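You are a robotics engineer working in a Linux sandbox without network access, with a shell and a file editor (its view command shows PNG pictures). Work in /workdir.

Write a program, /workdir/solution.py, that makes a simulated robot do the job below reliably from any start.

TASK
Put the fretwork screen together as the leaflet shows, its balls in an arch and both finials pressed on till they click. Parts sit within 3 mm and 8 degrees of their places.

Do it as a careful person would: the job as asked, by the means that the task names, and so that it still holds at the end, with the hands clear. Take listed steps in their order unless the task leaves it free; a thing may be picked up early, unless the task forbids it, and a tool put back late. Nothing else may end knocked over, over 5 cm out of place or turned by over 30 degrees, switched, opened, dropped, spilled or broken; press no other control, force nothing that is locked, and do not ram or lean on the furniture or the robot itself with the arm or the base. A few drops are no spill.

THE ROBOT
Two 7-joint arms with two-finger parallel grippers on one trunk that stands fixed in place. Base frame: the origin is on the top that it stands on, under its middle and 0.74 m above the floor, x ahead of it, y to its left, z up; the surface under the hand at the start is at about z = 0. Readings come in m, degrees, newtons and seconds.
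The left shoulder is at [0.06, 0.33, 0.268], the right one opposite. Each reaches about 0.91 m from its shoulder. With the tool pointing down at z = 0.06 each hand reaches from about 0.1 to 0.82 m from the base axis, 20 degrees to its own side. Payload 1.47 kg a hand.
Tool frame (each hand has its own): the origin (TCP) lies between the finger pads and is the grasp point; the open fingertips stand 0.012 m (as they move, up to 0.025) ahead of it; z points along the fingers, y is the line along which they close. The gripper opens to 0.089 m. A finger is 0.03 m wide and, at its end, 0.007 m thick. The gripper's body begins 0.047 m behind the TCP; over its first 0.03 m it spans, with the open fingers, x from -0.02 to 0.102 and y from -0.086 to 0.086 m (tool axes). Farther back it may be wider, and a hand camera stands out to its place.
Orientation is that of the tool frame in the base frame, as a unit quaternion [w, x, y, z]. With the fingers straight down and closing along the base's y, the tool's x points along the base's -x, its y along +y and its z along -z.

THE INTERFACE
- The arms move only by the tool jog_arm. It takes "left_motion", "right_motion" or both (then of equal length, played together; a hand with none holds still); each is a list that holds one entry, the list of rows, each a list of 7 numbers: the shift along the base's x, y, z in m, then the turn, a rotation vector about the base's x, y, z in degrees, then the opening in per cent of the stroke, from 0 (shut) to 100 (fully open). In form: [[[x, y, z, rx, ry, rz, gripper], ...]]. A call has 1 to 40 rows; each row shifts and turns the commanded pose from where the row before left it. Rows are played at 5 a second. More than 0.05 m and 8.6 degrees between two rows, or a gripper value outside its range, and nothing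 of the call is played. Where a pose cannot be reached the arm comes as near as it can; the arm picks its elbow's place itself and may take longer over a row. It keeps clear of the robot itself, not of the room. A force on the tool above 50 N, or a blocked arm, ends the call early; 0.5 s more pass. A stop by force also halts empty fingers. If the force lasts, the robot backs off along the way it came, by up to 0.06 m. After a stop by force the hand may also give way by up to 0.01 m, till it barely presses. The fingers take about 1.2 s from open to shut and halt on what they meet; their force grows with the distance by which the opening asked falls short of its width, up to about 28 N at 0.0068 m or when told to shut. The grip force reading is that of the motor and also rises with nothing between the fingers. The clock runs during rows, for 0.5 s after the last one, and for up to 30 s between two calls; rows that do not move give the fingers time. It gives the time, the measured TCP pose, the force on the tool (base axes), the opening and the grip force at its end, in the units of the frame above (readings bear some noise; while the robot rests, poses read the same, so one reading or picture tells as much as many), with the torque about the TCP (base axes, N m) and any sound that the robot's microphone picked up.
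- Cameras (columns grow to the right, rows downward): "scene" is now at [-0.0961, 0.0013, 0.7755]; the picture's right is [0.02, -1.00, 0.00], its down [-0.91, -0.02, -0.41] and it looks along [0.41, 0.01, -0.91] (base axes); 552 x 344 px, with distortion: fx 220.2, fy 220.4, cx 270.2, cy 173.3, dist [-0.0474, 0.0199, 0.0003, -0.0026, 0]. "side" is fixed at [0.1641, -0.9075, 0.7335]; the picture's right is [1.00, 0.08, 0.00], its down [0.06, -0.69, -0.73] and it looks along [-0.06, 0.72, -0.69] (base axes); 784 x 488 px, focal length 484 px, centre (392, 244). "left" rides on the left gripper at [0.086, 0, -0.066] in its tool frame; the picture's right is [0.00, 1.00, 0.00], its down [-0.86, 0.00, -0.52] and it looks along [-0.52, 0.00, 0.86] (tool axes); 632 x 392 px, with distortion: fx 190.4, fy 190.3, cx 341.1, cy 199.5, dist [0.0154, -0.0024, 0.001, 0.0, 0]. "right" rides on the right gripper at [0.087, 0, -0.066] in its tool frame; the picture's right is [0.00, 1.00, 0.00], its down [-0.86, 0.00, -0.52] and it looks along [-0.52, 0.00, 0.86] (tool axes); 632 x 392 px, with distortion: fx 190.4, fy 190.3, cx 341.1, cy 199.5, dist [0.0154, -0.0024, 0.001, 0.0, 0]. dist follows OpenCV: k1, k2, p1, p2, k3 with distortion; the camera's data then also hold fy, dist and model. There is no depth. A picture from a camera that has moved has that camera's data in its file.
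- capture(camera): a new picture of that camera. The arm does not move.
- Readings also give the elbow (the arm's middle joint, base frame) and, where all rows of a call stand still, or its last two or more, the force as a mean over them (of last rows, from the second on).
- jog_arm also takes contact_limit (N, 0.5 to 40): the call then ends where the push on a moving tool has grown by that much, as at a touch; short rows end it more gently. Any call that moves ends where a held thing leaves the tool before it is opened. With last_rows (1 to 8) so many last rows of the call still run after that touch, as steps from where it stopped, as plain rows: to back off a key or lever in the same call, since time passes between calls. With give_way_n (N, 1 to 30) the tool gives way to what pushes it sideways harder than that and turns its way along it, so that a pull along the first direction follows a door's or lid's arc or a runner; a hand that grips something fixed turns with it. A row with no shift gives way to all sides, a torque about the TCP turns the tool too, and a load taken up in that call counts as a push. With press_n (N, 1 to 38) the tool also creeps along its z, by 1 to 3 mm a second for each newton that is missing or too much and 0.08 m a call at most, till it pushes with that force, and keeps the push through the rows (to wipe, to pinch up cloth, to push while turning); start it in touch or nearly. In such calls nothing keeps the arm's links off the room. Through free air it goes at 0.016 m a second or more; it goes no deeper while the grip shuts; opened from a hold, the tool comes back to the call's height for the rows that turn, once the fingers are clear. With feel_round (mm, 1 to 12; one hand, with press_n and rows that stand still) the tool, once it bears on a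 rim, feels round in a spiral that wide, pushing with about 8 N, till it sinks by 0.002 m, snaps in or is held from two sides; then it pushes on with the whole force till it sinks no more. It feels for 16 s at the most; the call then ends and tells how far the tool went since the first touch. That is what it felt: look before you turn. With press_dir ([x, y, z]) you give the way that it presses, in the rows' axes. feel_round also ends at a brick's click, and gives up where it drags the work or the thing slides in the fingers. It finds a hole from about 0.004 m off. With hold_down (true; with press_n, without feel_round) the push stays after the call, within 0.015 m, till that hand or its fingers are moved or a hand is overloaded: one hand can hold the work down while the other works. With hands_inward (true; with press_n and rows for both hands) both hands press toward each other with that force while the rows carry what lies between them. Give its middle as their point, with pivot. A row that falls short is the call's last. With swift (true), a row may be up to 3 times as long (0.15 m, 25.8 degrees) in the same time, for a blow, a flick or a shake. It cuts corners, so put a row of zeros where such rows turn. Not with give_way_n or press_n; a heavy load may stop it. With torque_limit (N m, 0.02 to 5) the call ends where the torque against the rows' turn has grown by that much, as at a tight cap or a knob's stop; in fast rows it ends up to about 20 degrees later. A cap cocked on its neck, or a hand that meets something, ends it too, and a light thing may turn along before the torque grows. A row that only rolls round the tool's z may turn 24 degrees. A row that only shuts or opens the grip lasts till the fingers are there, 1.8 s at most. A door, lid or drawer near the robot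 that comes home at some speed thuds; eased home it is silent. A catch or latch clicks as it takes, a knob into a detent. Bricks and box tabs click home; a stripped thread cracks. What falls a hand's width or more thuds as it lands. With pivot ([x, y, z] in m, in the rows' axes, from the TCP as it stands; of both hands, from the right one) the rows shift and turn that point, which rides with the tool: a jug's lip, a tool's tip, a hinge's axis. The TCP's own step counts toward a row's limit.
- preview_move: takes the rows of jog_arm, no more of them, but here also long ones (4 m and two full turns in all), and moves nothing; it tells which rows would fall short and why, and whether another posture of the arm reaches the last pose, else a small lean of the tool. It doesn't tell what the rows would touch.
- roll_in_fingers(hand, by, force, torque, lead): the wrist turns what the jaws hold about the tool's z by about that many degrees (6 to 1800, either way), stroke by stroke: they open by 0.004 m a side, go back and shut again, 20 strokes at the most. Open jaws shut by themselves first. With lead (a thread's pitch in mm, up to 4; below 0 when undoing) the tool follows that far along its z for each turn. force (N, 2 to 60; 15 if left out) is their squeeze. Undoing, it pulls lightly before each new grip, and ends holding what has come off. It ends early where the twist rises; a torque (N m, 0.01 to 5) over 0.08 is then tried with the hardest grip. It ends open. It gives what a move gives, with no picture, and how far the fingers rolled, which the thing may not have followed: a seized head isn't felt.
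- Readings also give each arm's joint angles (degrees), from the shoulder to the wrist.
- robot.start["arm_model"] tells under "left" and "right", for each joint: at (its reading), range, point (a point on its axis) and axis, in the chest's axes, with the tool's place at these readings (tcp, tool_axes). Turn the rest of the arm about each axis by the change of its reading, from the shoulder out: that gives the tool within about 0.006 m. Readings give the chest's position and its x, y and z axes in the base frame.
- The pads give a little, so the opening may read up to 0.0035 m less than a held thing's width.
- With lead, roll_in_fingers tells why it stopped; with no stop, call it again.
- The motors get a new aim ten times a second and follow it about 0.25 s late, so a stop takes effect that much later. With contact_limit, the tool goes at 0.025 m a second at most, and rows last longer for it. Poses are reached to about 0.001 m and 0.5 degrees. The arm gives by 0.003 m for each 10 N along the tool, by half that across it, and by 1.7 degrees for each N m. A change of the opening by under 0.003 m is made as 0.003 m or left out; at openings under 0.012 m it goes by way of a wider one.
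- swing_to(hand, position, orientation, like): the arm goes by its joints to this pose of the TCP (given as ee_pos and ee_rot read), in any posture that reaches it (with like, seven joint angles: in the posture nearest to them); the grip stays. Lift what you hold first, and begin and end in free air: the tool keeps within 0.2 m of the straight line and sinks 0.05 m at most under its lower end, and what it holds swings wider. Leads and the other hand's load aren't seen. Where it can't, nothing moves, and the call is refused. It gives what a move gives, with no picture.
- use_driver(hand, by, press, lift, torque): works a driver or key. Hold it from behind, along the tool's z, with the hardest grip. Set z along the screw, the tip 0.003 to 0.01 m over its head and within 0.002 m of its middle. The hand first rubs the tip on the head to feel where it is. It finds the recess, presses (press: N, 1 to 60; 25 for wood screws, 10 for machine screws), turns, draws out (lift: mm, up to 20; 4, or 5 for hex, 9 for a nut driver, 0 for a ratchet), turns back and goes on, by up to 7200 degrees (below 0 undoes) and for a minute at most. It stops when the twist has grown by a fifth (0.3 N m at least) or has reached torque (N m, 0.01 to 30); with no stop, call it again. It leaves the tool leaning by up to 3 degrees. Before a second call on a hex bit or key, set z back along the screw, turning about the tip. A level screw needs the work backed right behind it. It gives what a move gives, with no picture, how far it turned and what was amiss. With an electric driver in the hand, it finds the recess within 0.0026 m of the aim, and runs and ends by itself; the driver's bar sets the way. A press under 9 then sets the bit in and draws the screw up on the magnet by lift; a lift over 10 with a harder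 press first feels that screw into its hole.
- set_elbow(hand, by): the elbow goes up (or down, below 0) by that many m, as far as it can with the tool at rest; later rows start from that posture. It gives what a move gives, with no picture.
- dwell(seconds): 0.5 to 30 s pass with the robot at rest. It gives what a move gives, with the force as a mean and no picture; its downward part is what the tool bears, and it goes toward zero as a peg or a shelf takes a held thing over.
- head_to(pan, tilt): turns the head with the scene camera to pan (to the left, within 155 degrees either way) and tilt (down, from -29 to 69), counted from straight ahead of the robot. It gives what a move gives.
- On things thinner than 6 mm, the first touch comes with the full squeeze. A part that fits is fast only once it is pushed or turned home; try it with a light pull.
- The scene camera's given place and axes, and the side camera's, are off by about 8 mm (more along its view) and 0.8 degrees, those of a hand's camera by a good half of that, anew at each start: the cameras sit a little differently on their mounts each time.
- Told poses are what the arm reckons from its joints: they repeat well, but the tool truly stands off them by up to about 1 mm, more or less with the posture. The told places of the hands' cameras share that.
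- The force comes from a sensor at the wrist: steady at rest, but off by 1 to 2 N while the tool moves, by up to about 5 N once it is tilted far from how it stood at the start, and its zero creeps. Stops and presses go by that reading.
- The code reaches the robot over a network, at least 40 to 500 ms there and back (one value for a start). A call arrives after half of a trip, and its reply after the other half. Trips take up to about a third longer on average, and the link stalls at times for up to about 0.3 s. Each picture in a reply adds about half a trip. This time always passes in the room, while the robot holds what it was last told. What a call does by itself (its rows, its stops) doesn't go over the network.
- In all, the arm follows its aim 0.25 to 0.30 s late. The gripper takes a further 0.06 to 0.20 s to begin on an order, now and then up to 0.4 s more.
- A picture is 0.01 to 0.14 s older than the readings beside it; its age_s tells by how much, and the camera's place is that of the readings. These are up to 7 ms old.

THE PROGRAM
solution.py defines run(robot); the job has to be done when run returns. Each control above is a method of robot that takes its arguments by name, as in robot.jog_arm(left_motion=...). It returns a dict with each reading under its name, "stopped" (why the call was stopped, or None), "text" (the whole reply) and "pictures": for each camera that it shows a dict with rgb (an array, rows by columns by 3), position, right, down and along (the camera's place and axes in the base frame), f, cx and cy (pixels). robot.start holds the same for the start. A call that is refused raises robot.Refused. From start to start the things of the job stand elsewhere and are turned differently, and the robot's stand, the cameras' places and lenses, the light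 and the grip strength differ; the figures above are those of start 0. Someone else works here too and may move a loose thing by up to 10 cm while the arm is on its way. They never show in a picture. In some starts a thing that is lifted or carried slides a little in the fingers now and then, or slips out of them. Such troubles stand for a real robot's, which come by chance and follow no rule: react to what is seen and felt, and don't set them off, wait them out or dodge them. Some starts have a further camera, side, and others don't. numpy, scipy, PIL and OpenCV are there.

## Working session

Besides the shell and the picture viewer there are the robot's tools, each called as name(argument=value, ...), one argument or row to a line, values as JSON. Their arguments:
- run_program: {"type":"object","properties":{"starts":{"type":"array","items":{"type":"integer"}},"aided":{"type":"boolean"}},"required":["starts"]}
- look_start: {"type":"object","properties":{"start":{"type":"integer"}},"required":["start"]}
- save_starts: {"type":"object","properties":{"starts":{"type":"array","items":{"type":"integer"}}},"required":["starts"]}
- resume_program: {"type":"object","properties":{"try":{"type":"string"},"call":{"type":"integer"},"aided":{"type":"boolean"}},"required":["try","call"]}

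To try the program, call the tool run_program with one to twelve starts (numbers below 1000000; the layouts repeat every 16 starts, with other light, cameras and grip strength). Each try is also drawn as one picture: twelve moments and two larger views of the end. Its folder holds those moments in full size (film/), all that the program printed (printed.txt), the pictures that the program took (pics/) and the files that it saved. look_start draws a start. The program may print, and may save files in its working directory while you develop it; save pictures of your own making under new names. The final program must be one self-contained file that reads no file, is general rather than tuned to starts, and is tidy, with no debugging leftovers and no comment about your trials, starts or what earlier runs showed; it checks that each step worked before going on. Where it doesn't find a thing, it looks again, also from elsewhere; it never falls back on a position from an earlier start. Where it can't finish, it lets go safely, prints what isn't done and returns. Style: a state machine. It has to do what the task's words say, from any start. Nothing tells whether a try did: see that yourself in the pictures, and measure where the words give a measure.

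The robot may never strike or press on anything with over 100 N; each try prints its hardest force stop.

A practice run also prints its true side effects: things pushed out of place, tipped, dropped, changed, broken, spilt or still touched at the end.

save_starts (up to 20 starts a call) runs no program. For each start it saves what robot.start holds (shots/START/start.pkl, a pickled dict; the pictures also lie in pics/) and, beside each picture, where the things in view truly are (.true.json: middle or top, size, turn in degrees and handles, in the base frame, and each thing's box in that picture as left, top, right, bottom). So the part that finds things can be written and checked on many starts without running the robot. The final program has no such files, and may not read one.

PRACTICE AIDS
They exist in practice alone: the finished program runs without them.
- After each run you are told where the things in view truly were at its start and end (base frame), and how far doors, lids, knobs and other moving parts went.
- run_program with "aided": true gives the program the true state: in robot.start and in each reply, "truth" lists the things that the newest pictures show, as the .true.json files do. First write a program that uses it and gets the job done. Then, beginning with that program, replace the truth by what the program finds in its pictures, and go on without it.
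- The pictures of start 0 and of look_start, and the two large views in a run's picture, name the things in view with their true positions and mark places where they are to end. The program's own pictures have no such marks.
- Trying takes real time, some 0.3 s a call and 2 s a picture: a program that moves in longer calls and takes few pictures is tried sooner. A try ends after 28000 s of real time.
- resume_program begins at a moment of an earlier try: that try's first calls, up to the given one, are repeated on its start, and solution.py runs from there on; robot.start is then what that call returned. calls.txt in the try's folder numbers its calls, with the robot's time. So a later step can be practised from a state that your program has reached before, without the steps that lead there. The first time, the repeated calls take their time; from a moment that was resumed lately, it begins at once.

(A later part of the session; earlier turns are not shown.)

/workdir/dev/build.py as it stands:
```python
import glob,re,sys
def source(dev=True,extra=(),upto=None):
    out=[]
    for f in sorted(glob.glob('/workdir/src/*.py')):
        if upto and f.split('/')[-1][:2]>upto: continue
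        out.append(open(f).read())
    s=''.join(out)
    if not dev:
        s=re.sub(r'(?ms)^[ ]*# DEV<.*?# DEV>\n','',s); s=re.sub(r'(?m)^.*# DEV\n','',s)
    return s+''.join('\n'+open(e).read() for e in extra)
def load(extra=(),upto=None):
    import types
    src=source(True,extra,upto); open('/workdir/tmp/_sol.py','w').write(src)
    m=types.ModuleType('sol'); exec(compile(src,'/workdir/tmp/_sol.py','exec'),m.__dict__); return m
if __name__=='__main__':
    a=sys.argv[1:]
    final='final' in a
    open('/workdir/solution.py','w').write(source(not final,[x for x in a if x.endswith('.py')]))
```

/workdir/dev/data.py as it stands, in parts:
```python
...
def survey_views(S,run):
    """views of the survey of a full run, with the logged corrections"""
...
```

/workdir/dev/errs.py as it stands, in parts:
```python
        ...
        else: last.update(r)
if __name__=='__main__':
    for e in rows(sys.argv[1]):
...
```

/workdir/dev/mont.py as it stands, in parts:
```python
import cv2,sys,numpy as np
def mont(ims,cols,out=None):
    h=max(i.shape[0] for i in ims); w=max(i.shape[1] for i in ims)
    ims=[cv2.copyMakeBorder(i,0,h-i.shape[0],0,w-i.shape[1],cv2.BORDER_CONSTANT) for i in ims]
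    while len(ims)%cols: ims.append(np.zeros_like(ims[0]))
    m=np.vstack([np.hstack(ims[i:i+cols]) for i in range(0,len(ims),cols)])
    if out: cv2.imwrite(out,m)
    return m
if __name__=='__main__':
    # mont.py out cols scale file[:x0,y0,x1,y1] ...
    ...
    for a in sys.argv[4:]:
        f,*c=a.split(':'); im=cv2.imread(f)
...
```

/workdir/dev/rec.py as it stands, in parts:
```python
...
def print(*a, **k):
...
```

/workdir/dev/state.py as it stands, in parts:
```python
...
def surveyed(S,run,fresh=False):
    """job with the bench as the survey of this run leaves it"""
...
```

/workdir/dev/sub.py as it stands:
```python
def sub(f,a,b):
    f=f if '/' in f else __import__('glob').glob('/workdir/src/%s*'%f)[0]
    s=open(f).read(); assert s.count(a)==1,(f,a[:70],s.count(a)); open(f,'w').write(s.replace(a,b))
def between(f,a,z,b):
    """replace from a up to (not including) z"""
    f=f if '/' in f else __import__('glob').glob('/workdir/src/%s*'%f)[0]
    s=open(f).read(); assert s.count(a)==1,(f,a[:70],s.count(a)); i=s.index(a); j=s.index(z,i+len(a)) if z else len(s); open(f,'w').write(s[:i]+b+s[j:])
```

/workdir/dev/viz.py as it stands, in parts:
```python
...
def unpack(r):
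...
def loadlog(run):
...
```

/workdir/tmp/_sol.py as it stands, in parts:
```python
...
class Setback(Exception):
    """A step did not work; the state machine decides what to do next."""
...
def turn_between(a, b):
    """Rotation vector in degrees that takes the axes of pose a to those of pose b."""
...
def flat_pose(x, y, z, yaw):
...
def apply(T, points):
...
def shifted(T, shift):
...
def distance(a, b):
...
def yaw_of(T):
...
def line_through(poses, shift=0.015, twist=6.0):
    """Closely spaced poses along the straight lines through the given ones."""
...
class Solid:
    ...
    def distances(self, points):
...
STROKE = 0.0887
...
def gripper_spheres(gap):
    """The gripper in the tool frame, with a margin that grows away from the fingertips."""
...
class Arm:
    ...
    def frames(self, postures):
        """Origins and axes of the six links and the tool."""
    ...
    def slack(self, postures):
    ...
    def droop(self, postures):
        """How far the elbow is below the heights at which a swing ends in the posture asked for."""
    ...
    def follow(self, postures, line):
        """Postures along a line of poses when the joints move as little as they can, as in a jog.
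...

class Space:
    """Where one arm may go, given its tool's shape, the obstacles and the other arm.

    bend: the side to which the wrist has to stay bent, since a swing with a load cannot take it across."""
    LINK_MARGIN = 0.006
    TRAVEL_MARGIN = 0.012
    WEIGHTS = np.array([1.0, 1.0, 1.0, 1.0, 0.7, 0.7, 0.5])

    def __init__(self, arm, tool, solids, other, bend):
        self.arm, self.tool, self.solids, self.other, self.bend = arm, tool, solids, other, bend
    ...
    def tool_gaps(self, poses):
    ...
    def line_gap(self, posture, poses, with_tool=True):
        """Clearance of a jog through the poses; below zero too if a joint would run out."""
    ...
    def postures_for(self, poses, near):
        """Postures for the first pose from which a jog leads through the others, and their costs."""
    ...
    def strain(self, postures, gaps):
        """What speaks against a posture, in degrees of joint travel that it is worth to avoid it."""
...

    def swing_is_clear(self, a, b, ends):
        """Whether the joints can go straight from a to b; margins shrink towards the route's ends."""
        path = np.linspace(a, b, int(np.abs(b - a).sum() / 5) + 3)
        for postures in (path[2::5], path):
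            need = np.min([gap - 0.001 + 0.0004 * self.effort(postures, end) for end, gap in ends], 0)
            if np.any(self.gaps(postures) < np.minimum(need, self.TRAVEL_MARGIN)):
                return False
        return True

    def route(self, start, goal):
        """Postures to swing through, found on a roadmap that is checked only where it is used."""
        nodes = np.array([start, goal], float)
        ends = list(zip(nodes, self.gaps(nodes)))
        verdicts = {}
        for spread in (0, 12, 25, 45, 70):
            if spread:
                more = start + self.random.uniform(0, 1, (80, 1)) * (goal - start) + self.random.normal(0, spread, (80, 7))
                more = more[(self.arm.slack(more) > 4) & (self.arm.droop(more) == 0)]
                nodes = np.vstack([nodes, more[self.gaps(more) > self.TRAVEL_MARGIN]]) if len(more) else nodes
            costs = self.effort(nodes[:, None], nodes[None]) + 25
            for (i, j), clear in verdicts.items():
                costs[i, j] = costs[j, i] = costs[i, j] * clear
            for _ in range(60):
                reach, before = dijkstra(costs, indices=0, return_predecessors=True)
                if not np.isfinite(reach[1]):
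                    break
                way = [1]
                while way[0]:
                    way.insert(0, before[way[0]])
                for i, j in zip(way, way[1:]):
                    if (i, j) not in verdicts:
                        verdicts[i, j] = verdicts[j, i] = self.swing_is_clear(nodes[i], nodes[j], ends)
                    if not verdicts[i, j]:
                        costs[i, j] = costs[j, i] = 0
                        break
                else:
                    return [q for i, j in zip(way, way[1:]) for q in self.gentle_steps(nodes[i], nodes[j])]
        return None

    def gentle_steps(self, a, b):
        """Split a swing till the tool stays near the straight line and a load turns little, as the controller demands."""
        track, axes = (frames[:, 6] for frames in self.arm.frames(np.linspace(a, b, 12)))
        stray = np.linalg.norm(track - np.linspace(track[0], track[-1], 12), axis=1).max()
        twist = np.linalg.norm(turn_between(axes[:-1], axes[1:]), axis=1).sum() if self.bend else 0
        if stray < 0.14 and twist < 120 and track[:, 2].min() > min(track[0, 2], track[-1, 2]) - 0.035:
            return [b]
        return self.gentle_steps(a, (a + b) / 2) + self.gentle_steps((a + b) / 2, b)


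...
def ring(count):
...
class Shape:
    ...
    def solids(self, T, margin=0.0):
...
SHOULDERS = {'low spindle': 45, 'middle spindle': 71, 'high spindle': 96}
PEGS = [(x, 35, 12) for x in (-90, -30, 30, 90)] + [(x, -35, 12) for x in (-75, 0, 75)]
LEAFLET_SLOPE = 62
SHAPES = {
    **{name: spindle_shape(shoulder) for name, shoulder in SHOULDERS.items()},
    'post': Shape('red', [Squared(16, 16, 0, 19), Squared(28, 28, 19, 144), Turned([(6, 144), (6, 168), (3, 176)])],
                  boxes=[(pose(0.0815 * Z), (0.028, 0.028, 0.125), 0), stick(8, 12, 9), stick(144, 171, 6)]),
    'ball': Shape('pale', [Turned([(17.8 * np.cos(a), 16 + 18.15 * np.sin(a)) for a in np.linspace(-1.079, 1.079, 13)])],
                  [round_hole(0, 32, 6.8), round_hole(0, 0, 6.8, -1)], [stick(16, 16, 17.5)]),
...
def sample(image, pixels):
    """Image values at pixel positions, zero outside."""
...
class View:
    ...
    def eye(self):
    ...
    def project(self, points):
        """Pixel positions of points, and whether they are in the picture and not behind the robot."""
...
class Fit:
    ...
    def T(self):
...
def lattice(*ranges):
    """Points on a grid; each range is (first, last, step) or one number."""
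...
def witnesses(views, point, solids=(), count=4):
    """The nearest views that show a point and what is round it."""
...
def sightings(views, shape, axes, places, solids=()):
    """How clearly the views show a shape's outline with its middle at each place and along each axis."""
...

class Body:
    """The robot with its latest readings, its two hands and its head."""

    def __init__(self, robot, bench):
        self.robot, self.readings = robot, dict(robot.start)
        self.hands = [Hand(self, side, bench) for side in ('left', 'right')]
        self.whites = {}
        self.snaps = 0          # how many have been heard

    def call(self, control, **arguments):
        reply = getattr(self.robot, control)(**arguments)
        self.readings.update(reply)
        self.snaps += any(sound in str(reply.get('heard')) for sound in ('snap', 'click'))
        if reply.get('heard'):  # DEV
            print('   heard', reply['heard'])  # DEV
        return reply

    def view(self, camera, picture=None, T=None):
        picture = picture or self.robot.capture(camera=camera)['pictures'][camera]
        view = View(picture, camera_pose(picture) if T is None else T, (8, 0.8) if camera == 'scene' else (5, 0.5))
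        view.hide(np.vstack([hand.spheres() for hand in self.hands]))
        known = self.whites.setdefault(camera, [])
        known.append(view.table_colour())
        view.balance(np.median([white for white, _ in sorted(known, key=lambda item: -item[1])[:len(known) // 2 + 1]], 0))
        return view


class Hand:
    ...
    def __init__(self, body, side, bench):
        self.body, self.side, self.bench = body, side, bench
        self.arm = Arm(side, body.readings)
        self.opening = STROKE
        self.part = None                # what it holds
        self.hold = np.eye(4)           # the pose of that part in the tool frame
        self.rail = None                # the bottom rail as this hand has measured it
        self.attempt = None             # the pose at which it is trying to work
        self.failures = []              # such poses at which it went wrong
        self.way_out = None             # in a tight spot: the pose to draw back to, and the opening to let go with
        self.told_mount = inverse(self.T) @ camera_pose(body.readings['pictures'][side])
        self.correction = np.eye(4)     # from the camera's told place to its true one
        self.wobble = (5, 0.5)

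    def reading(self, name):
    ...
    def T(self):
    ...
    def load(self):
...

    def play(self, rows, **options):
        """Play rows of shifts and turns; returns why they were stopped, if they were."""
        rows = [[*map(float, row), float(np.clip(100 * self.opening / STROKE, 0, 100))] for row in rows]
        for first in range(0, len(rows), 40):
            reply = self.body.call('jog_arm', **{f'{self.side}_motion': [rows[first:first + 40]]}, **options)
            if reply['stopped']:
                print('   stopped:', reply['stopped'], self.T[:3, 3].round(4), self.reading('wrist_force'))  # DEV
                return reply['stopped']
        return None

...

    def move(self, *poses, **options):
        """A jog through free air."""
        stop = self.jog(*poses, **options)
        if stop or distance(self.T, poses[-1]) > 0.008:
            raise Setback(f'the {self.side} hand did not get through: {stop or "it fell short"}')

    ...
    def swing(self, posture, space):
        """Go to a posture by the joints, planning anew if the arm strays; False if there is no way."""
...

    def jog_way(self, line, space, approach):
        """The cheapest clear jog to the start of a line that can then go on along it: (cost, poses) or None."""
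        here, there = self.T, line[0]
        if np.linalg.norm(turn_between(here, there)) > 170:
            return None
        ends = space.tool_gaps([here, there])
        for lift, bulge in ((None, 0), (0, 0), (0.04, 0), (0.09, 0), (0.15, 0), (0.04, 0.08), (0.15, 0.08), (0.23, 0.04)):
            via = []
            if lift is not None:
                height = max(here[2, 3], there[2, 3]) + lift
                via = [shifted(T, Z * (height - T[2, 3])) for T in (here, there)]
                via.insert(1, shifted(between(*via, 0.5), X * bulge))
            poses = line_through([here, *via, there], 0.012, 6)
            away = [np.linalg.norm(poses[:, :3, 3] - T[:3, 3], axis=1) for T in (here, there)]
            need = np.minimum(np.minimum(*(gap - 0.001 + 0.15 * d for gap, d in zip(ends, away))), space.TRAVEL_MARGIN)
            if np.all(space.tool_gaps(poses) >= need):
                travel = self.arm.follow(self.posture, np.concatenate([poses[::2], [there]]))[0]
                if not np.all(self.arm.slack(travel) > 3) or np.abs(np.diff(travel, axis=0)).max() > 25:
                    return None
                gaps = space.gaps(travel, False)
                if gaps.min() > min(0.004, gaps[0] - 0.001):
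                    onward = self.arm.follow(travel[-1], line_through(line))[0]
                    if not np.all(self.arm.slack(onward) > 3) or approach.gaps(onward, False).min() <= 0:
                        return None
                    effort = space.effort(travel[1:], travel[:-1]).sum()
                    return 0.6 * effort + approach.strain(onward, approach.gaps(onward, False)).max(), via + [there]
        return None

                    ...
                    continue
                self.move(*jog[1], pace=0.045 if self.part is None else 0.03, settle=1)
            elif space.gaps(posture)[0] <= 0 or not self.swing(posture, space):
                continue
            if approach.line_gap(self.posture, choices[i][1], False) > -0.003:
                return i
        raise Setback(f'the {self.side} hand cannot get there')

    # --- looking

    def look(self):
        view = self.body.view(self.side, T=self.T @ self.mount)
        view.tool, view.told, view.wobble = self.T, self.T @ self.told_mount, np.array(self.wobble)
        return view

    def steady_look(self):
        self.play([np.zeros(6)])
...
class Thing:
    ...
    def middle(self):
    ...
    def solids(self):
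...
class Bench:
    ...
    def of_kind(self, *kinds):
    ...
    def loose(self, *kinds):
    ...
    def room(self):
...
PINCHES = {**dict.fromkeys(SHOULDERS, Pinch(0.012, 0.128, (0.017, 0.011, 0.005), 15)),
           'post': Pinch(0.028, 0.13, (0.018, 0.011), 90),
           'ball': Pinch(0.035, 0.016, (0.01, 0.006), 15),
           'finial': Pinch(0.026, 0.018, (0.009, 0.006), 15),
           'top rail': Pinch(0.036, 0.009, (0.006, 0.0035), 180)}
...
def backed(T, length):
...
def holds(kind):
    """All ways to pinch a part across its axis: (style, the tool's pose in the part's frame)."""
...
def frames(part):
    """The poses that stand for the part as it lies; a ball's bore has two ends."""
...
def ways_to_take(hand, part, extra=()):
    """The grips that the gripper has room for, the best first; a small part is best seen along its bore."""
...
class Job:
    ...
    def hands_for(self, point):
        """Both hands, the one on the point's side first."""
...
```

View /workdir/tmp/o.png

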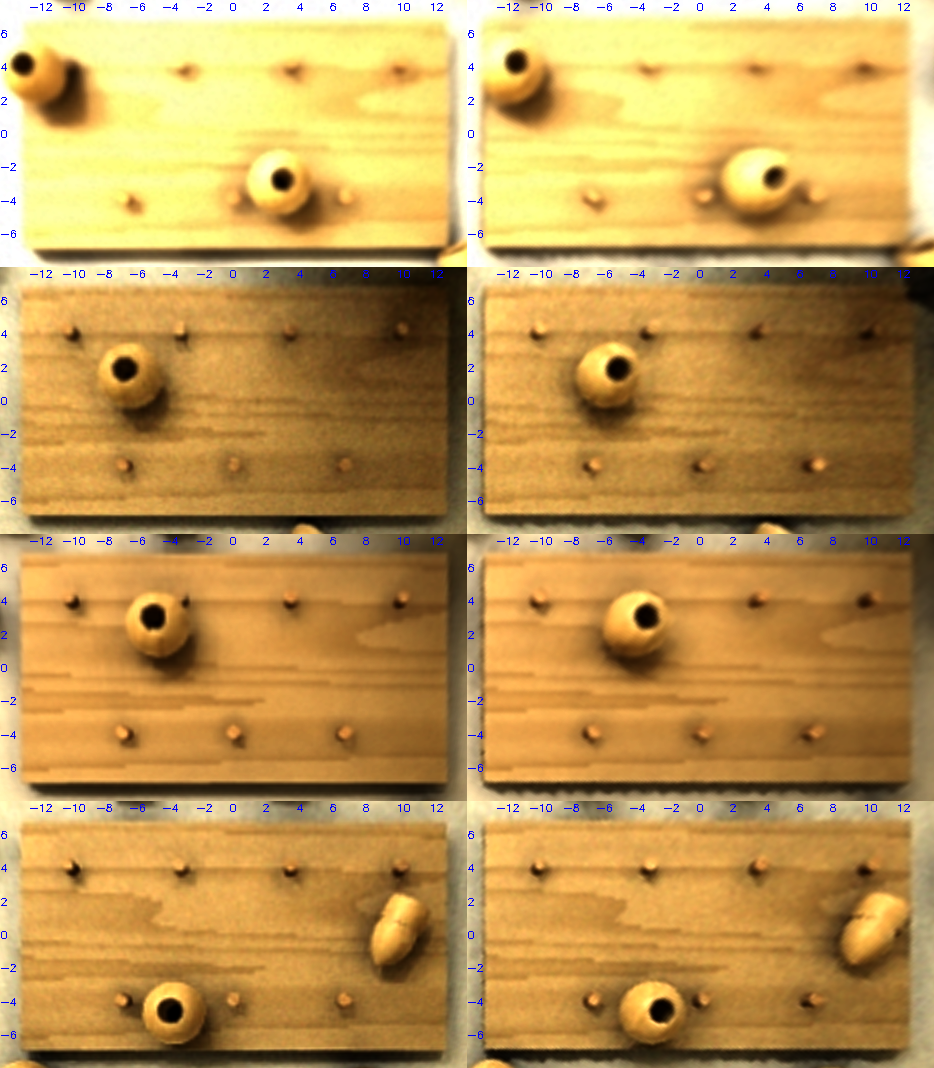

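```bash
cd /workdir/dev; python3 - <<'E'
from sub import *
sub('20',"PEGS = [(x, 35, 12) for x in (-90, -30, 30, 90)] + [(x, -35, 12) for x in (-75, 0, 75)]","PEGS = [(x, 40, 12) for x in (-99, -33, 33, 99)] + [(x, -40, 12) for x in (-66, 0, 66)]")
E
cat > pegs2.py <<'E'
from state import *
import sys
S=__import__('build').load()
for run in sys.argv[1:]:
    b,head,views,truth=survey_views(S,'/workdir/runs/'+run)
    job=surveyed(S,run); B=job.bench; T=B.of_kind('board')[0].T
    out=[]
    for yaw in (0,180):
        way=S.apply(T@S.flat_pose(0,0,0,yaw),np.array(S.PEGS)/1000)
        a=S.sightings(views,S.SHAPES['peg'],[S.Z],way+.005*S.Z).sum()
        r=[]
        for p in way:
            pts=p+S.lattice((-.006,.0061,.002),(-.006,.0061,.002),.004).reshape(-1,3)
            r.append(np.mean([np.std(np.log(np.maximum(S.sample(v.colours[...,0],v.project(pts)[0]),.02))) for v in S.witnesses(views,p)]))
        out.append((round(a,2),round(float(np.median(r)),3)))
    print(run,round(S.yaw_of(T)),out)
E
python3 pegs2.py 022_start9 022_start0 022_start1 022_start2 022_start3 022_start4 022_start6 022_start7
```

```text
022_start9 90 [(np.float64(0.68), 0.17), (np.float64(0.0), 0.016)]
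022_start0 90 [(np.float64(0.87), 0.201), (np.float64(0.01), 0.019)]
022_start1 90 [(np.float64(0.73), 0.24), (np.float64(0.0), 0.016)]
022_start2 90 [(np.float64(0.64), 0.246), (np.float64(-0.21), 0.032)]
022_start3 90 [(np.float64(0.67), 0.233), (np.float64(-0.04), 0.033)]
022_start4 88 [(np.float64(0.69), 0.256), (np.float64(-0.02), 0.015)]
022_start6 89 [(np.float64(0.61), 0.202), (np.float64(0.04), 0.03)]
022_start7 90 [(np.float64(0.94), 0.175), (np.float64(-0.01), 0.029)]
```

```bash
cd /workdir/dev; rm -f ../tmp/sv_*.pkl; cat > block.py <<'E'
from state import *
import sys,collections
S=__import__('build').load()
def why(job,hand,part):
    B=job.bench; width=S.PINCHES[part.kind].width
    grips=[(style,frame@tool) for frame in S.frames(part) for style,tool in S.holds(part.kind)]
    grips=[g for g in grips if g[1][2,2]<-.45]
    named=[('room%d'%i,s) for i,s in enumerate(B.room())]+[(t.kind+('*' if t is part else ''),s) for t in B.things for s in t.solids()]
    rows=[]
    for style,T in grips:
        line=np.array([S.backed(T,b) for b in np.linspace(0,S.STANDOFF,5)])
        tool=S.gripper_spheres(width+.011)
        c=tool[:,:3]@np.swapaxes(line[:,:3,:3],1,2)+line[:,None,:3,3]
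        g=sorted((float((s.distances(c)-tool[:,3]).min()),n) for n,s in named)
        rows.append((g[0][0],style,round(S.yaw_of(T)),[(round(a*1000,1),n) for a,n in g[:3]]))
    for r in sorted(rows,key=lambda r:-r[0])[:6]: print('  ',r[1:])
if __name__=='__main__':
    job=surveyed(S,sys.argv[1]); x,y=map(float,sys.argv[2:4])
    part=min(job.bench.loose(*S.PART_KINDS),key=lambda t:np.linalg.norm(t.middle[:2]-(x,y)))
    print(part.kind,part.middle.round(4),part.T[:3,2].round(2),part.tilt)
    hand=job.hands_for(part.middle)[0]; why(job,hand,part); print(len(S.ways_to_take(hand,part)))
E
python3 block.py 022_start1 .347 -.485; python3 block.py 022_start3 .26 -.039; python3 block.py 022_start1 .145 -.237
```

```text
finial [ 0.3469 -0.4849  0.0127] [ 0.24 -0.96 -0.15] 98.3463085621798
   ((-90, 1), -76, [(-0.0, 'room0'), (4.6, 'finial*'), (11.3, 'leaflet')])
   ((90, 1), 104, [(-0.0, 'room0'), (4.6, 'finial*'), (11.3, 'leaflet')])
   ((-90, 1), -76, [(-0.8, 'leaflet'), (4.6, 'finial*'), (5.5, 'room0')])
   ((90, 1), 104, [(-0.8, 'leaflet'), (4.6, 'finial*'), (5.5, 'room0')])
   ((-90, 0), -76, [(-2.1, 'leaflet'), (2.6, 'room0'), (4.6, 'finial*')])
   ((90, 0), 104, [(-2.1, 'leaflet'), (2.6, 'room0'), (4.6, 'finial*')])
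0
top rail [ 0.2601 -0.0391  0.0088] [-0. -0.  1.] 0.03188845352815427
   ((-30, 1), -95, [(0.1, 'room0'), (0.2, 'jig'), (5.0, 'top rail*')])
   ((30, 1), 85, [(0.1, 'room0'), (0.2, 'jig'), (5.0, 'top rail*')])
   ((-15, 1), -95, [(-0.3, 'jig'), (3.0, 'room0'), (5.0, 'top rail*')])
   ((15, 1), 85, [(-0.3, 'jig'), (3.0, 'room0'), (5.0, 'top rail*')])
   ((-15, 1), 85, [(-0.5, 'jig'), (3.0, 'room0'), (5.0, 'top rail*')])
   ((15, 1), -95, [(-0.5, 'jig'), (3.0, 'room0'), (5.0, 'top rail*')])
0
finial [ 0.1451 -0.2371  0.0123] [ 0.97  0.2  -0.11] 96.38570830042839
   ((-90, 1), 11, [(4.6, 'finial*'), (5.4, 'room0'), (11.4, 'jig')])
   ((90, 1), -169, [(4.6, 'finial*'), (5.4, 'room0'), (11.4, 'jig')])
   ((-75, 1), 11, [(2.6, 'room0'), (4.5, 'finial*'), (10.0, 'jig')])
   ((75, 1), -169, [(2.6, 'room0'), (4.5, 'finial*'), (10.0, 'jig')])
   ((-90, 0), 11, [(2.4, 'room0'), (4.7, 'finial*'), (11.1, 'jig')])
   ((90, 0), -169, [(2.4, 'room0'), (4.7, 'finial*'), (11.1, 'jig')])
8
```

```bash
cd /workdir/dev; cat > slips.py <<'E'
from viz import *
import sys,glob
for pat in sys.argv[1:]:
  for d in sorted(glob.glob('/workdir/runs/'+pat)):
    try: log=loadlog(d)
    except Exception: continue
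    n=0; prev={}; 
    for name,kw,r in log:
        if name=='note': continue
        n+=1
        if isinstance(r,str): continue
        if 'thud' in str(r.get('heard')) or 'left the tool' in str(r.get('stopped')):
            side=kw.get('hand') or ('left' if 'left_motion' in kw else 'right')
            print(d.split('/')[-1],n-1,name,side,'from',prev.get(side+'_ee_pos'),'gap',prev.get(side+'_finger_gap'),'at',r.get(side+'_ee_pos'),'t',r.get('clock'),r.get('heard'),str(r.get('stopped'))[:30])
        prev.update({k:v for k,v in r.items() if 'ee_pos' in k or 'gap' in k})
E
python3 slips.py '012_*' '018_*' '019_*' '022_*'; grep -i -A30 "end" ../runs/022_start6/printed.txt | tail -5; ls ../runs/022_start6
```

```text
019_start0 677 jog_arm right from [0.3209, -0.0919, 0.2058] gap 0.0348 at [0.3209, -0.0919, 0.2058] t 1155.7 thud None
019_start5 94 jog_arm left from [0.2473, 0.2178, 0.1769] gap 0.0119 at [0.2176, -0.023, 0.3121] t 168.5 thud stopped in row 14 (left hand):
019_start8 206 jog_arm left from [0.3189, 0.4143, 0.1785] gap 0.0279 at [0.2185, 0.011, 0.3148] t 413.3 thud stopped in row 20 (left hand):
019_start8 429 jog_arm right from [0.1983, 0.0503, 0.1301] gap 0.0343 at [0.1982, 0.0503, 0.13] t 852.7 thud None
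022_start1 511 swing_to right from [0.4299, -0.0809, 0.0606] gap 0.0255 at [0.4214, -0.1003, 0.0587] t 868.5 None stopped (right hand): the held
022_start6 138 jog_arm left from [0.2486, 0.2205, 0.177] gap 0.012 at [0.1971, -0.0232, 0.3725] t 281.4 thud stopped in row 17 (left hand):
022_start6 165 swing_to left from [0.1712, 0.2425, 0.1762] gap 0.012 at [0.45, 0.0794, 0.2572] t 340.4 thud stopped (left hand): the held 
022_start7 166 jog_arm left from [0.1983, 0.5664, 0.1779] gap 0.012 at [0.196, 0.4384, 0.3716] t 319.8 thud stopped in row 13 (left hand):
calls.txt
film
film.png
log.pkl
out.txt
pics
printed.txt
solution.py
```

```bash
cd /workdir/dev; cat > carry.py <<'E'
from viz import *
import sys,glob
for pat in sys.argv[1:]:
  for d in sorted(glob.glob('/workdir/runs/'+pat)):
    log=loadlog(d); cur={}; st={}; out=[]
    for name,kw,r in log:
        if name=='note' or isinstance(r,str): continue
        for side in ('left','right'):
            if side+'_ee_pos' not in r: continue
            held=r[side+'_grasp_force']>10 and .008<r[side+'_finger_gap']<.04
            z=r[side+'_ee_pos'][2]
            if held:
                c=cur.setdefault(side,dict(g=r[side+'_finger_gap'],z=z,sw=0,t=r['clock']))
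                if name=='jog_arm' and side+'_motion' in kw:
                    c['z']=max(c['z'],st[side]+np.cumsum(np.array(kw[side+'_motion'][0])[:,2]).max())
                c['z']=max(c['z'],z); c['sw']+=name=='swing_to'
            elif side in cur:
                c=cur.pop(side); out.append('%s%02d%s/%ds'%({12:'s',28:'P',35:'b',34:'b',36:'R',25:'f',26:'f'}.get(round(c['g']*1000),'?'),c['z']*100,'w'*c['sw'],r['clock']-c['t']))
            st[side]=z
    print(d.split('/')[-1],' '.join(out))
E
python3 carry.py '022_*'; python3 - <<'E'
import sys; sys.path.insert(0,'/workdir/dev')
from viz import *
log=loadlog('/workdir/runs/022_start6')
seen={}
for n,kw,r in log:
    if n!='note' and not isinstance(r,str):
        for t in r.get('truth',[]) or []:
            if 'spindle' in t['name'] and t['tilt']>30: seen[t['name']]=t
print(seen)
E
```

```text
022_start0 b06w/17s s22/19s s26/22s s31/21s s37/87s s37/24s P31/22s P22/19s b21wwwww/29s b21/23s b21/20s b25/25s b25/25s R23/20s f25wwww/23s f22/17s
022_start1 R05/13s f12www/18s s22/17s s31/20s s31/19s s31/20s s31/20s P31/126s P22/16s b21/23s b21ww/21s b25/24s b25/25s b21wwww/25s R23ww/17s f06/4s f22www/17s
022_start2 s22/17s s26/82s s37/19s s30ww/32s s37/20s P30ww/18s P22/50s b22/21s b30w/23s b25/23s b21/22s b25/23s R23/17s f22/18s f22/16s
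022_start3 b08ww/17s s22/17s s22ww/19s s31/18s s37/20s s37/21s P31/33s P22/16s b21/21s b21/22s b21/23s b25/25s b25/21s
022_start4 s22/17s s31/21s s31/17s s40ww/18s s27www/19s P22www/33s P37/20s b26w/239s b21/19s b21www/24s b21ww/20s b21wwww/31s b25/24s R23/19s f22www/17s f22/17s
022_start6 s22/53s s26/22s s17/7s s17/6s s27www/25s
022_start7 R14/14s s26/19s s37/22s s22ww/19s s17/6s s37/21s
022_start9 s22/18s s22w/33s s31/20s s31/21s s31/20s P31/33s P22/17s b25/23s b21/23s b25/24s b25/24s b25/24s R23/18s f22/17s f22/15s
{'low spindle': {'name': 'low spindle', 'centre': [0.434, -0.07, 0.009], 'size': [0.02, 0.02, 0.157], 'yaw': -21.0, 'tilt': 92, 'foot_top_z': [-0.005, 0.023]}, 'middle spindle': {'name': 'middle spindle', 'centre': [0.629, 0.02, 0.01], 'size': [0.02, 0.02, 0.157], 'yaw': 167.0, 'tilt': 90, 'foot_top_z': [-0.003, 0.023]}}
```

```bash
cd /workdir/dev; ls ../runs/022_start6/film | tail -3; python3 - <<'E'
from state import *
S=__import__('build').load()
log=loadlog('/workdir/runs/022_start6'); n=0; c=[]
for name,kw,r in log[1:]:
    if name=='note': continue
    n+=1
    if name=='capture' and not isinstance(r,str):
        for t in r.get('truth',[]):
            if t['name']=='middle spindle' and t['tilt']>30:
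                p=unpack(r)['pictures'][kw['camera']]; c.append((np.linalg.norm(np.array(p['position'])-t['centre']),n,p))
c.sort(key=lambda x:x[0]); print([(round(a,2),b) for a,b,_ in c[:6]])
cv2.imwrite('/workdir/tmp/o.png',np.vstack([c[i][2]['rgb'][...,::-1] for i in (0,2)]))
job=surveyed(S,'022_start6'); print([(e[:3,3].round(3),w) for e,w,m in job.bench.edges])
E
```

```text
09_584s.png
10_765s.png
11_842s.png
[(np.float64(0.27), 236), (np.float64(0.27), 174), (np.float64(0.27), 211), (np.float64(0.28), 362), (np.float64(0.28), 416), (np.float64(0.28), 336)]
[(array([0.636, 0.   , 0.   ]), np.True_), (array([0.25 , 0.514, 0.   ]), np.True_), (array([ 0.25, -0.81,  0.  ]), np.True_)]
```

View /workdir/tmp/o.png

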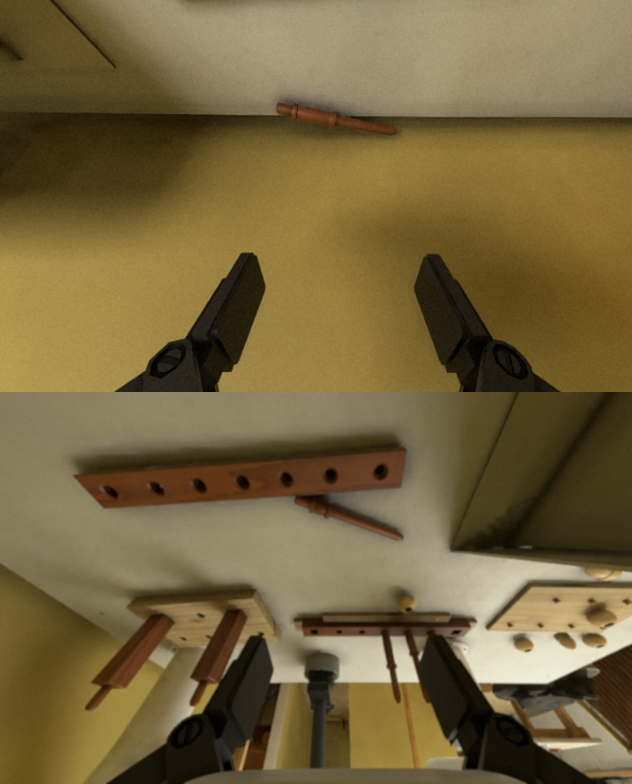

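```bash
cd /workdir/dev; cat e10.py | head -70; cat rec.py main.py; grep -h "would fall short" -r ../runs/*/printed.txt ../runs/*/out.txt | head -3 | cut -c1-600
```

```text
def run(robot):
    robot = Recorder(robot); job = Job(robot); job.orient(); job.survey(); bench = job.bench
    seat = [s for s in bench.seats if s.kind == 'post'][0]
    for part in bench.loose('post'):
        if job.assign(part, seat): break
    job.fetch(); hand = job.hand
    tool, drop = line_up(hand, job.goal_at(hand, seat), job.locate)
    above = shifted(tool, Z * 0.024); hand.move(above, pace=0.008, settle=1)
    def state(): return (1000 * (hand.T - tool)[:3, 3]).round(1).tolist(), hand.reading('wrist_force').tolist(), hand.reading('torque').tolist()
    def tap(dx, dy, limit=14):
        off = np.array([dx, dy, 0]) / 1000
        hand.jog(shifted(above, off), pace=0.01, settle=1); hand.trim(shifted(above, off), 0.0003)
        a = (1000 * (hand.T - above)[:2, 3]).round(1)
        hand.jog(shifted(tool, off + Z * 0.008), pace=0.002, contact_limit=limit)
        print('TAP', dx, dy, limit, a, state())
        return hand.T[2, 3] - tool[2, 3] > 0.012
    def up(): hand.jog(shifted(hand.T, Z * (above[2, 3] - hand.T[2, 3])), pace=0.006, settle=1)
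    stuck = []
    for dx, dy in [(0, 0)] + [(d, 0) for d in (-1, 1, -2, 2, -3, 3, -4, 4)] + [(0, d) for d in (-1, 1, -2, 2, -3, 3, -4, 4)]:
        if tap(dx, dy): stuck.append((dx, dy))
        up()
    view = hand.steady_look(); measure_hold(hand, view)
    for dx, dy in sorted(stuck, key=lambda d: abs(d[0] + d[1]))[:5]:
        for mode in ('give', 'circle4', 'circle8', 'rock'):
            if tap(dx, dy, 6):
                if mode == 'give':
                    hand.play([np.zeros(6)] * 15, press_n=10, press_dir=[0, 0, -1], give_way_n=1)
                elif mode == 'rock':
                    P = np.array([r * heading(45 * i) for i, r in enumerate(np.r_[np.linspace(0, 1.2, 24), 0])])
                    hand.play([np.r_[0, 0, 0, d] for d in np.diff(P, axis=0)], press_n=6, press_dir=[0, 0, -1])
                else:
                    P = np.array([r * heading(45 * i) for i, r in enumerate(np.r_[np.linspace(0, 0.004, 32), 0])])
                    hand.play([np.r_[d, 0, 0, 0] for d in np.diff(P, axis=0)], press_n=int(mode[-1]), press_dir=[0, 0, -1])
                print('TAP   ', mode, state())
            up()
        hand.jog(above, pace=0.01); measure_hold(hand, hand.steady_look())
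    robot.save()


# DEV<
import pickle, time, traceback, builtins
_out = None


def print(*a, **k):
    global _out
    _out = _out or open('out.txt', 'w')
    builtins.print(*a, file=_out, flush=True)


class Recorder:
    def __init__(self, robot):
        self.robot, self.start, self.Refused, self.log = robot, robot.start, robot.Refused, []
        self.log.append(('start', {}, self.pack(robot.start)))

    def pack(self, reply):
        reply = dict(reply)
        if reply.get('pictures'):
            reply['pictures'] = {c: {**p, 'rgb': cv2.imencode('.png', np.asarray(p['rgb']))[1]} for c, p in reply['pictures'].items()}
        return reply

    def __getattr__(self, name):
        def call(**kw):
            try:
                reply = getattr(self.robot, name)(**kw)
            except self.Refused as e:
                self.log.append((name, kw, str(e)))
                raise
            self.log.append((name, kw, self.pack(reply)))
            return reply
        return call

    def note(self, *a):
        self.log.append(('note', a, None))

    def save(self):
        pickle.dump(self.log, open('log.pkl', 'wb'))
# DEV>


def run(robot):
    robot = Recorder(robot)
    job = Job(robot)
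    try:
        job.run()
    except Exception:
        builtins.print("CRASH", traceback.format_exc()[-80:])
        print(traceback.format_exc())
    print('end', job.body.readings['clock'])
    robot.save()
{'stopped': None, 'text': 'left hand would fall short: row 2 (row 2: joint 2, 4 at its end (1 is at the shoulder); short by 0.168 m and 0.0 degrees; no clear posture reaches the last pose from here)', 'left hand would fall short': 'row 2 (row 2: joint 2, 4 at its end (1 is at the shoulder); short by 0.168 m and 0.0 degrees; no clear posture reaches the last pose from here)', 'truth': [{'name': 'low spindle', 'centre': [0.205, 0.377, 0.086], 'size': [0.02, 0.02, 0.157], 'yaw': -82.0, 'tilt': 0, 'foot_top_z': [0.007, 0.164]}, {'name': 'maple ball', 'centre': [0.11, -0.024, 0.016], 'size': [0.035
```

```bash
cd /workdir/dev; python3 - <<'E'
from viz import *
import glob
for d in sorted(glob.glob('/workdir/runs/022_*')):
    log=loadlog(d); n=0; prev={}
    for name,kw,r in log:
        if name=='note': continue
        n+=1
        if isinstance(r,str):
            s=kw.get('hand'); print(d[-6:],n-1,name,s,'gap',prev.get(s+'_finger_gap'),'q',np.round(prev.get(s+'_joint angles')).astype(int),'->',np.round(kw['like']).astype(int),np.round(prev[s+'_ee_pos'],2),np.round(kw['position'],2),r[:130])
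        else: prev.update(r)
E
```

```text
start4 504 swing_to right gap 0.0348 q [ 93  29 -64 138   5  74 162] -> [ 90 -38 -39 140 -21  90 152] [ 0.29 -0.28  0.06] [ 0.25 -0.17  0.23] it found no way there; nothing moved
start4 529 swing_to right gap 0.0348 q [  53   36 -107  161   26   65  140] -> [ 55  -3 -49 135   6  93 140] [ 0.12 -0.5   0.06] [ 0.28 -0.28  0.16] it found no way there; nothing moved
start4 530 swing_to right gap 0.0348 q [  53   36 -107  161   26   65  140] -> [ 59 -14 -44 140 -16  88 130] [ 0.12 -0.5   0.06] [ 0.29 -0.32  0.16] it found no way there; nothing moved
start4 532 swing_to right gap 0.0348 q [ 56  21 -80 142  19  76 141] -> [ 82 -34 -31 144 -21  94 150] [ 0.27 -0.42  0.08] [ 0.24 -0.21  0.22] it found no way there; nothing moved
start4 533 swing_to right gap 0.0348 q [ 56  21 -80 142  19  76 141] -> [ 95 -40 -47 143 -15  81 167] [ 0.27 -0.42  0.08] [ 0.24 -0.13  0.21] it found no way there; nothing moved
start4 558 swing_to right gap 0.0345 q [ 80   4 -92 147  16  71  53] -> [117 -37 -68 133   9  80  32] [ 0.28 -0.34  0.08] [ 0.19 -0.05  0.25] it found no way there; nothing moved
start4 559 swing_to right gap 0.0345 q [ 80   4 -92 147  16  71  53] -> [ 83 -29 -56 143  11  59  14] [ 0.28 -0.34  0.08] [ 0.32 -0.1   0.19] it found no way there; nothing moved
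start4 560 swing_to right gap 0.0345 q [ 80   4 -92 147  16  71  53] -> [ 85 -37 -62 142  -2  67  27] [ 0.28 -0.34  0.08] [ 0.32 -0.14  0.2 ] it found no way there; nothing moved
start4 561 swing_to right gap 0.0345 q [ 80   4 -92 147  16  71  53] -> [ 86 -21 -73 149  -5  70  29] [ 0.28 -0.34  0.08] [ 0.26 -0.23  0.09] it found no way there; nothing moved
start4 562 swing_to right gap 0.0345 q [ 80   4 -92 147  16  71  53] -> [ 82  -9 -48 133   1  70 120] [ 0.28 -0.34  0.08] [ 0.33 -0.13  0.16] it found no way there; nothing moved
start4 563 swing_to right gap 0.0345 q [ 80   4 -92 147  16  71  53] -> [ 68 -15 -48 142  15  69  86] [ 0.28 -0.34  0.08] [ 0.3  -0.15  0.15] it found no way there; nothing moved
start4 565 swing_to right gap 0.0345 q [ 80   4 -92 147  16  71  53] -> [ 92 -40 -58 148   3  61  10] [ 0.28 -0.34  0.08] [ 0.25 -0.08  0.2 ] it found no way there; nothing moved
start4 566 swing_to right gap 0.0345 q [ 80   4 -92 147  16  71  53] -> [ 81 -18 -65 150   5  64   5] [ 0.28 -0.34  0.08] [ 0.27 -0.2   0.1 ] it found no way there; nothing moved
start4 567 swing_to right gap 0.0345 q [ 80   4 -92 147  16  71  53] -> [ 97 -26 -45 140 -17  79  98] [ 0.28 -0.34  0.08] [ 0.26 -0.12  0.19] it found no way there; nothing moved
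start4 568 swing_to right gap 0.0345 q [ 80   4 -92 147  16  71  53] -> [ 91  -9 -62 137 -10  74 112] [ 0.28 -0.34  0.08] [ 0.33 -0.2   0.13] it found no way there; nothing moved
start4 569 swing_to right gap 0.0345 q [ 80   4 -92 147  16  71  53] -> [ 87 -32 -56 146   1  58  52] [ 0.28 -0.34  0.08] [ 0.3  -0.1   0.18] it found no way there; nothing moved
start4 570 swing_to right gap 0.0345 q [ 80   4 -92 147  16  71  53] -> [ 81 -36 -59 142   2  66  24] [ 0.28 -0.34  0.08] [ 0.32 -0.14  0.2 ] it found no way there; nothing moved
start4 573 swing_to right gap 0.0345 q [ 81   7 -97 139  16  80  51] -> [ 93 -38 -61 144   3  66   9] [ 0.31 -0.35  0.12] [ 0.27 -0.09  0.2 ] it found no way there; nothing moved
start4 574 swing_to right gap 0.0345 q [ 81   7 -97 139  16  80  51] -> [ 82 -16 -67 146   5  69   4] [ 0.31 -0.35  0.12] [ 0.28 -0.21  0.11] it found no way there; nothing moved
start4 575 swing_to right gap 0.0345 q [ 81   7 -97 139  16  80  51] -> [ 85 -17 -70 146  -3  73  31] [ 0.31 -0.35  0.12] [ 0.27 -0.23  0.11] it found no way there; nothing moved
start4 576 swing_to right gap 0.0345 q [ 81   7 -97 139  16  80  51] -> [ 96 -47 -55 146 -16  52  53] [ 0.31 -0.35  0.12] [ 0.31 -0.06  0.23] it found no way there; nothing moved
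start9 75 swing_to right gap 0.0889 q [ -22  -40  -34  154  -33   52 -144] -> [-17 -44 -17 104 -16  51 -72] [ 0.23 -0.63  0.21] [ 0.31 -0.62  0.71] it found no way there; nothing moved
```

```bash
cd /workdir/dev; python3 - <<'E'
from sub import *
# ---- arm: shared lazy search, low ways
sub('10','''class Space:
    """Where one arm may go''','''def lazy_route(costs, is_clear, verdicts, tries=60):
    """The cheapest clear way from node 0 to node 1, or None; a leg is checked only where it would be used."""
    for (i, j), clear in verdicts.items():
        costs[i, j] *= clear
    for _ in range(tries):
        reach, before = dijkstra(costs, indices=0, return_predecessors=True)
        if not np.isfinite(reach[1]):
            break
        way = [1]
        while way[0]:
            way.insert(0, before[way[0]])
        for i, j in zip(way, way[1:]):
            if (i, j) not in verdicts:
                verdicts[i, j] = verdicts[j, i] = is_clear(i, j)
            if not verdicts[i, j]:
                costs[i, j] = costs[j, i] = 0
                break
        else:
            return way
    return None


class Space:
    """Where one arm may go''')
between('10','''    def route(self, start, goal):''','''    def gentle_steps''','''    def route(self, start, goal):
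        """Postures to swing through, found on a roadmap that grows as needed."""
        nodes, verdicts = np.array([start, goal], float), {}
        ends = list(zip(nodes, self.gaps(nodes)))
        for spread in (0, 12, 25, 45, 70):
            if spread:
                more = start + self.random.uniform(0, 1, (80, 1)) * (goal - start) + self.random.normal(0, spread, (80, 7))
                more = more[(self.arm.slack(more) > 4) & (self.arm.droop(more) == 0)]
                nodes = np.vstack([nodes, more[self.gaps(more) > self.TRAVEL_MARGIN]]) if len(more) else nodes
            way = lazy_route(self.effort(nodes[:, None], nodes[None]) + 25,
                             lambda i, j: self.swing_is_clear(nodes[i], nodes[j], ends), verdicts)
            if way:
                return [q for i, j in zip(way, way[1:]) for q in self.gentle_steps(nodes[i], nodes[j])]
        return None

''')
sub('10','''    def swing_is_clear(self, a, b, ends):''','''    def tool_is_clear(self, poses, ends):
        """Whether the tool has room at each pose; margins shrink towards the ends of its way."""
        need = [gap - 0.001 + 0.15 * np.linalg.norm(poses[:, :3, 3] - T[:3, 3], axis=1) for T, gap in ends]
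        return self.tool_gaps(poses) >= np.minimum(np.min(need, 0), self.TRAVEL_MARGIN)

    def arches(self, here, there):
        """Clear ways for the tool, as poses to pass: straight if it can, then higher and higher."""
        ends = list(zip((here, there), self.tool_gaps([here, there])))
        for lift, bulge in ((None, 0), (0, 0), (0.04, 0), (0.09, 0), (0.15, 0), (0.04, 0.08), (0.15, 0.08), (0.23, 0.04)):
            via = []
            if lift is not None:
                via = [shifted(T, Z * (max(here[2, 3], there[2, 3]) + lift - T[2, 3])) for T in (here, there)]
                via.insert(1, shifted(between(*via, 0.5), X * bulge))
            if self.tool_is_clear(line_through([here, *via, there], 0.012, 6), ends).all():
                yield via + [there]

    def low_way(self, here, there):
        """A way that takes a load round things rather than high over them, or None."""
        ends = list(zip((here, there), self.tool_gaps([here, there])))
        low, high = sorted((here[2, 3], there[2, 3]))
        nodes = np.array([shifted(T, aside + Z * (height - T[2, 3])) for T in (here, there) for height in (low + 0.03, high, high + 0.09)
                          for aside in (0 * X, *(0.07 * ring(12)), *(0.14 * ring(12)))])
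        nodes = np.concatenate([[here, there], nodes[self.tool_is_clear(nodes, ends)]])
        places, rises = nodes[:, :3, 3], nodes[:, 2, 3] - low
        costs = np.linalg.norm(places[:, None] - places, axis=-1) * (1 + 8 * (rises[:, None] + rises)) + 0.05
        way = lazy_route(costs, lambda i, j: self.tool_is_clear(line_through(nodes[[i, j]], 0.012, 6), ends).all(), {}, 400)
        return way and list(nodes[way[1:]])

    def swing_is_clear(self, a, b, ends):''')

# ---- hand
between('50','''    def play(self, rows, **options):''','''    def move(self''','''    def motion(self, rows):
        """Rows of shifts and turns as the robot takes them, with the fingers left as they are."""
        opening = float(np.clip(100 * self.opening / STROKE, 0, 100))
        return {f'{self.side}_motion': [[[*map(float, row), opening] for row in rows]]}

    def play(self, rows, **options):
        """Play rows of shifts and turns; returns why they were stopped, if they were."""
        for first in range(0, len(rows), 40):
            reply = self.body.call('jog_arm', **self.motion(rows[first:first + 40]), **options)
            if reply['stopped']:
                print('   stopped:', reply['stopped'], self.T[:3, 3].round(4), self.reading('wrist_force'))  # DEV
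                return reply['stopped']
        return None

    def jog(self, *poses, pace=0.03, settle=0, **options):
        """Move along straight lines through the poses, by pace a row at the most and with a halt at each corner."""
        rows = []
        for leg in zip([self.T, *poses], poses):
            rows += [np.zeros(6)] * bool(rows) + rows_along(line_through(leg, pace, min(8.0, 280 * pace)))
        return self.play(rows + [np.zeros(6)] * settle, **options)

    def would_follow(self, poses):
        """Whether the controller, which keeps the robot clear of itself, would jog through the poses."""
        reply = self.body.robot.preview_move(**self.motion(rows_along(line_through([self.T, *poses], 0.1, 45))[:40]))
        print('   preview:', reply['text'][:200]) if 'short' in reply['text'] or len(self.body.robot.log) < 60 else None  # DEV
        return f'{self.side} hand would fall short' not in reply

''')
between('50','''    def jog_way(self, line, space, approach):''','''    # --- looking''','''    def jog_cost(self, poses, line, space, approach):
        """The cost for the arm of a jog through the poses and on along a line; None if only the arm's links are in the way."""
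        travel = self.arm.follow(self.posture, line_through([self.T, *poses], 0.024, 12))[0]
        if not np.all(self.arm.slack(travel) > 3) or np.abs(np.diff(travel, axis=0)).max() > 25:
            return np.inf
        gaps = space.gaps(travel, False)
        if gaps.min() <= min(0.004, gaps[0] - 0.001):
            return None
        onward = self.arm.follow(travel[-1], line_through(line))[0]
        if not np.all(self.arm.slack(onward) > 3) or approach.gaps(onward, False).min() <= 0:
            return np.inf
        return 0.6 * space.effort(travel[1:], travel[:-1]).sum() + approach.strain(onward, approach.gaps(onward, False)).max()

    def jog_way(self, line, space, approach):
        """The first clear jog to the start of a line that can then go on along it: (cost, poses) or None."""
        if np.linalg.norm(turn_between(self.T, line[0])) < 170:
            for poses in space.arches(self.T, line[0]):
                cost = self.jog_cost(poses, line, space, approach)
                if cost is not None:
                    return (cost, poses) if np.isfinite(cost) else None
        return None

    def jog_to(self, line, space, approach):
        """Jog to the start of a line, low down if there is a load; False if there is no way."""
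        jog = self.jog_way(line, space, approach)
        if not jog:
            return False
        low = self.part and distance(self.T, line[0]) > 0.1 and space.low_way(self.T, line[0])
        ways = [low] if low and (self.jog_cost(low, line, space, approach) or np.inf) < jog[0] + 150 else []
        for poses in ways + [jog[1]]:
            if self.would_follow(poses):
                self.move(*poses, pace=0.045 if self.part is None else 0.03, settle=1)
                return True
        return False

    def go(self, choices, approach=None, patience=6):
        """Go to the start of the best of some lines of poses, given as (cost, line); returns its index.

        approach is the space in which the line itself will be followed."""
        space, ways = self.space(), []
        approach = approach or space
        for tried, i in enumerate(np.argsort([cost for cost, _ in choices], kind='stable')[:60]):
            cost, line = choices[i]
            if len(ways) > 2 and (tried >= patience or cost + 40 > min(way[0] for way in ways)):
                break
            jog = self.jog_way(line, space, approach)
            if jog:
                ways.append((cost + jog[0], i, None))
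            if not jog or jog[0] > 150:
                ways += [(cost + effort + (80 if self.part is None else 200), i, posture)
                         for effort, posture in approach.postures_for(line, self.posture)[:2]]
        for _, i, posture in sorted(ways, key=lambda way: way[0])[:8]:
            line = choices[i][1]
            if self.jog_to(line, space, approach) if posture is None else space.gaps(posture)[0] > 0 and self.swing(posture, space):
                if len(line) == 1 or (approach.line_gap(self.posture, line, False) > -0.003 and self.would_follow(line[1:])):
                    return i
        raise Setback(f'the {self.side} hand cannot get there')

''')
sub('50','''class Body:
    """The robot with its latest''','''def rows_along(line):
    return [np.r_[b[:3, 3] - a[:3, 3], turn_between(a, b)] for a, b in zip(line, line[1:])]


class Body:
    """The robot with its latest''')
sub('50','''        self.hold = np.eye(4)           # the pose of that part in the tool frame
''','''        self.hold = np.eye(4)           # the pose of that part in the tool frame
        self.pinch = None               # where on the part the fingers are
''')
E
```

```text
(no output)
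```

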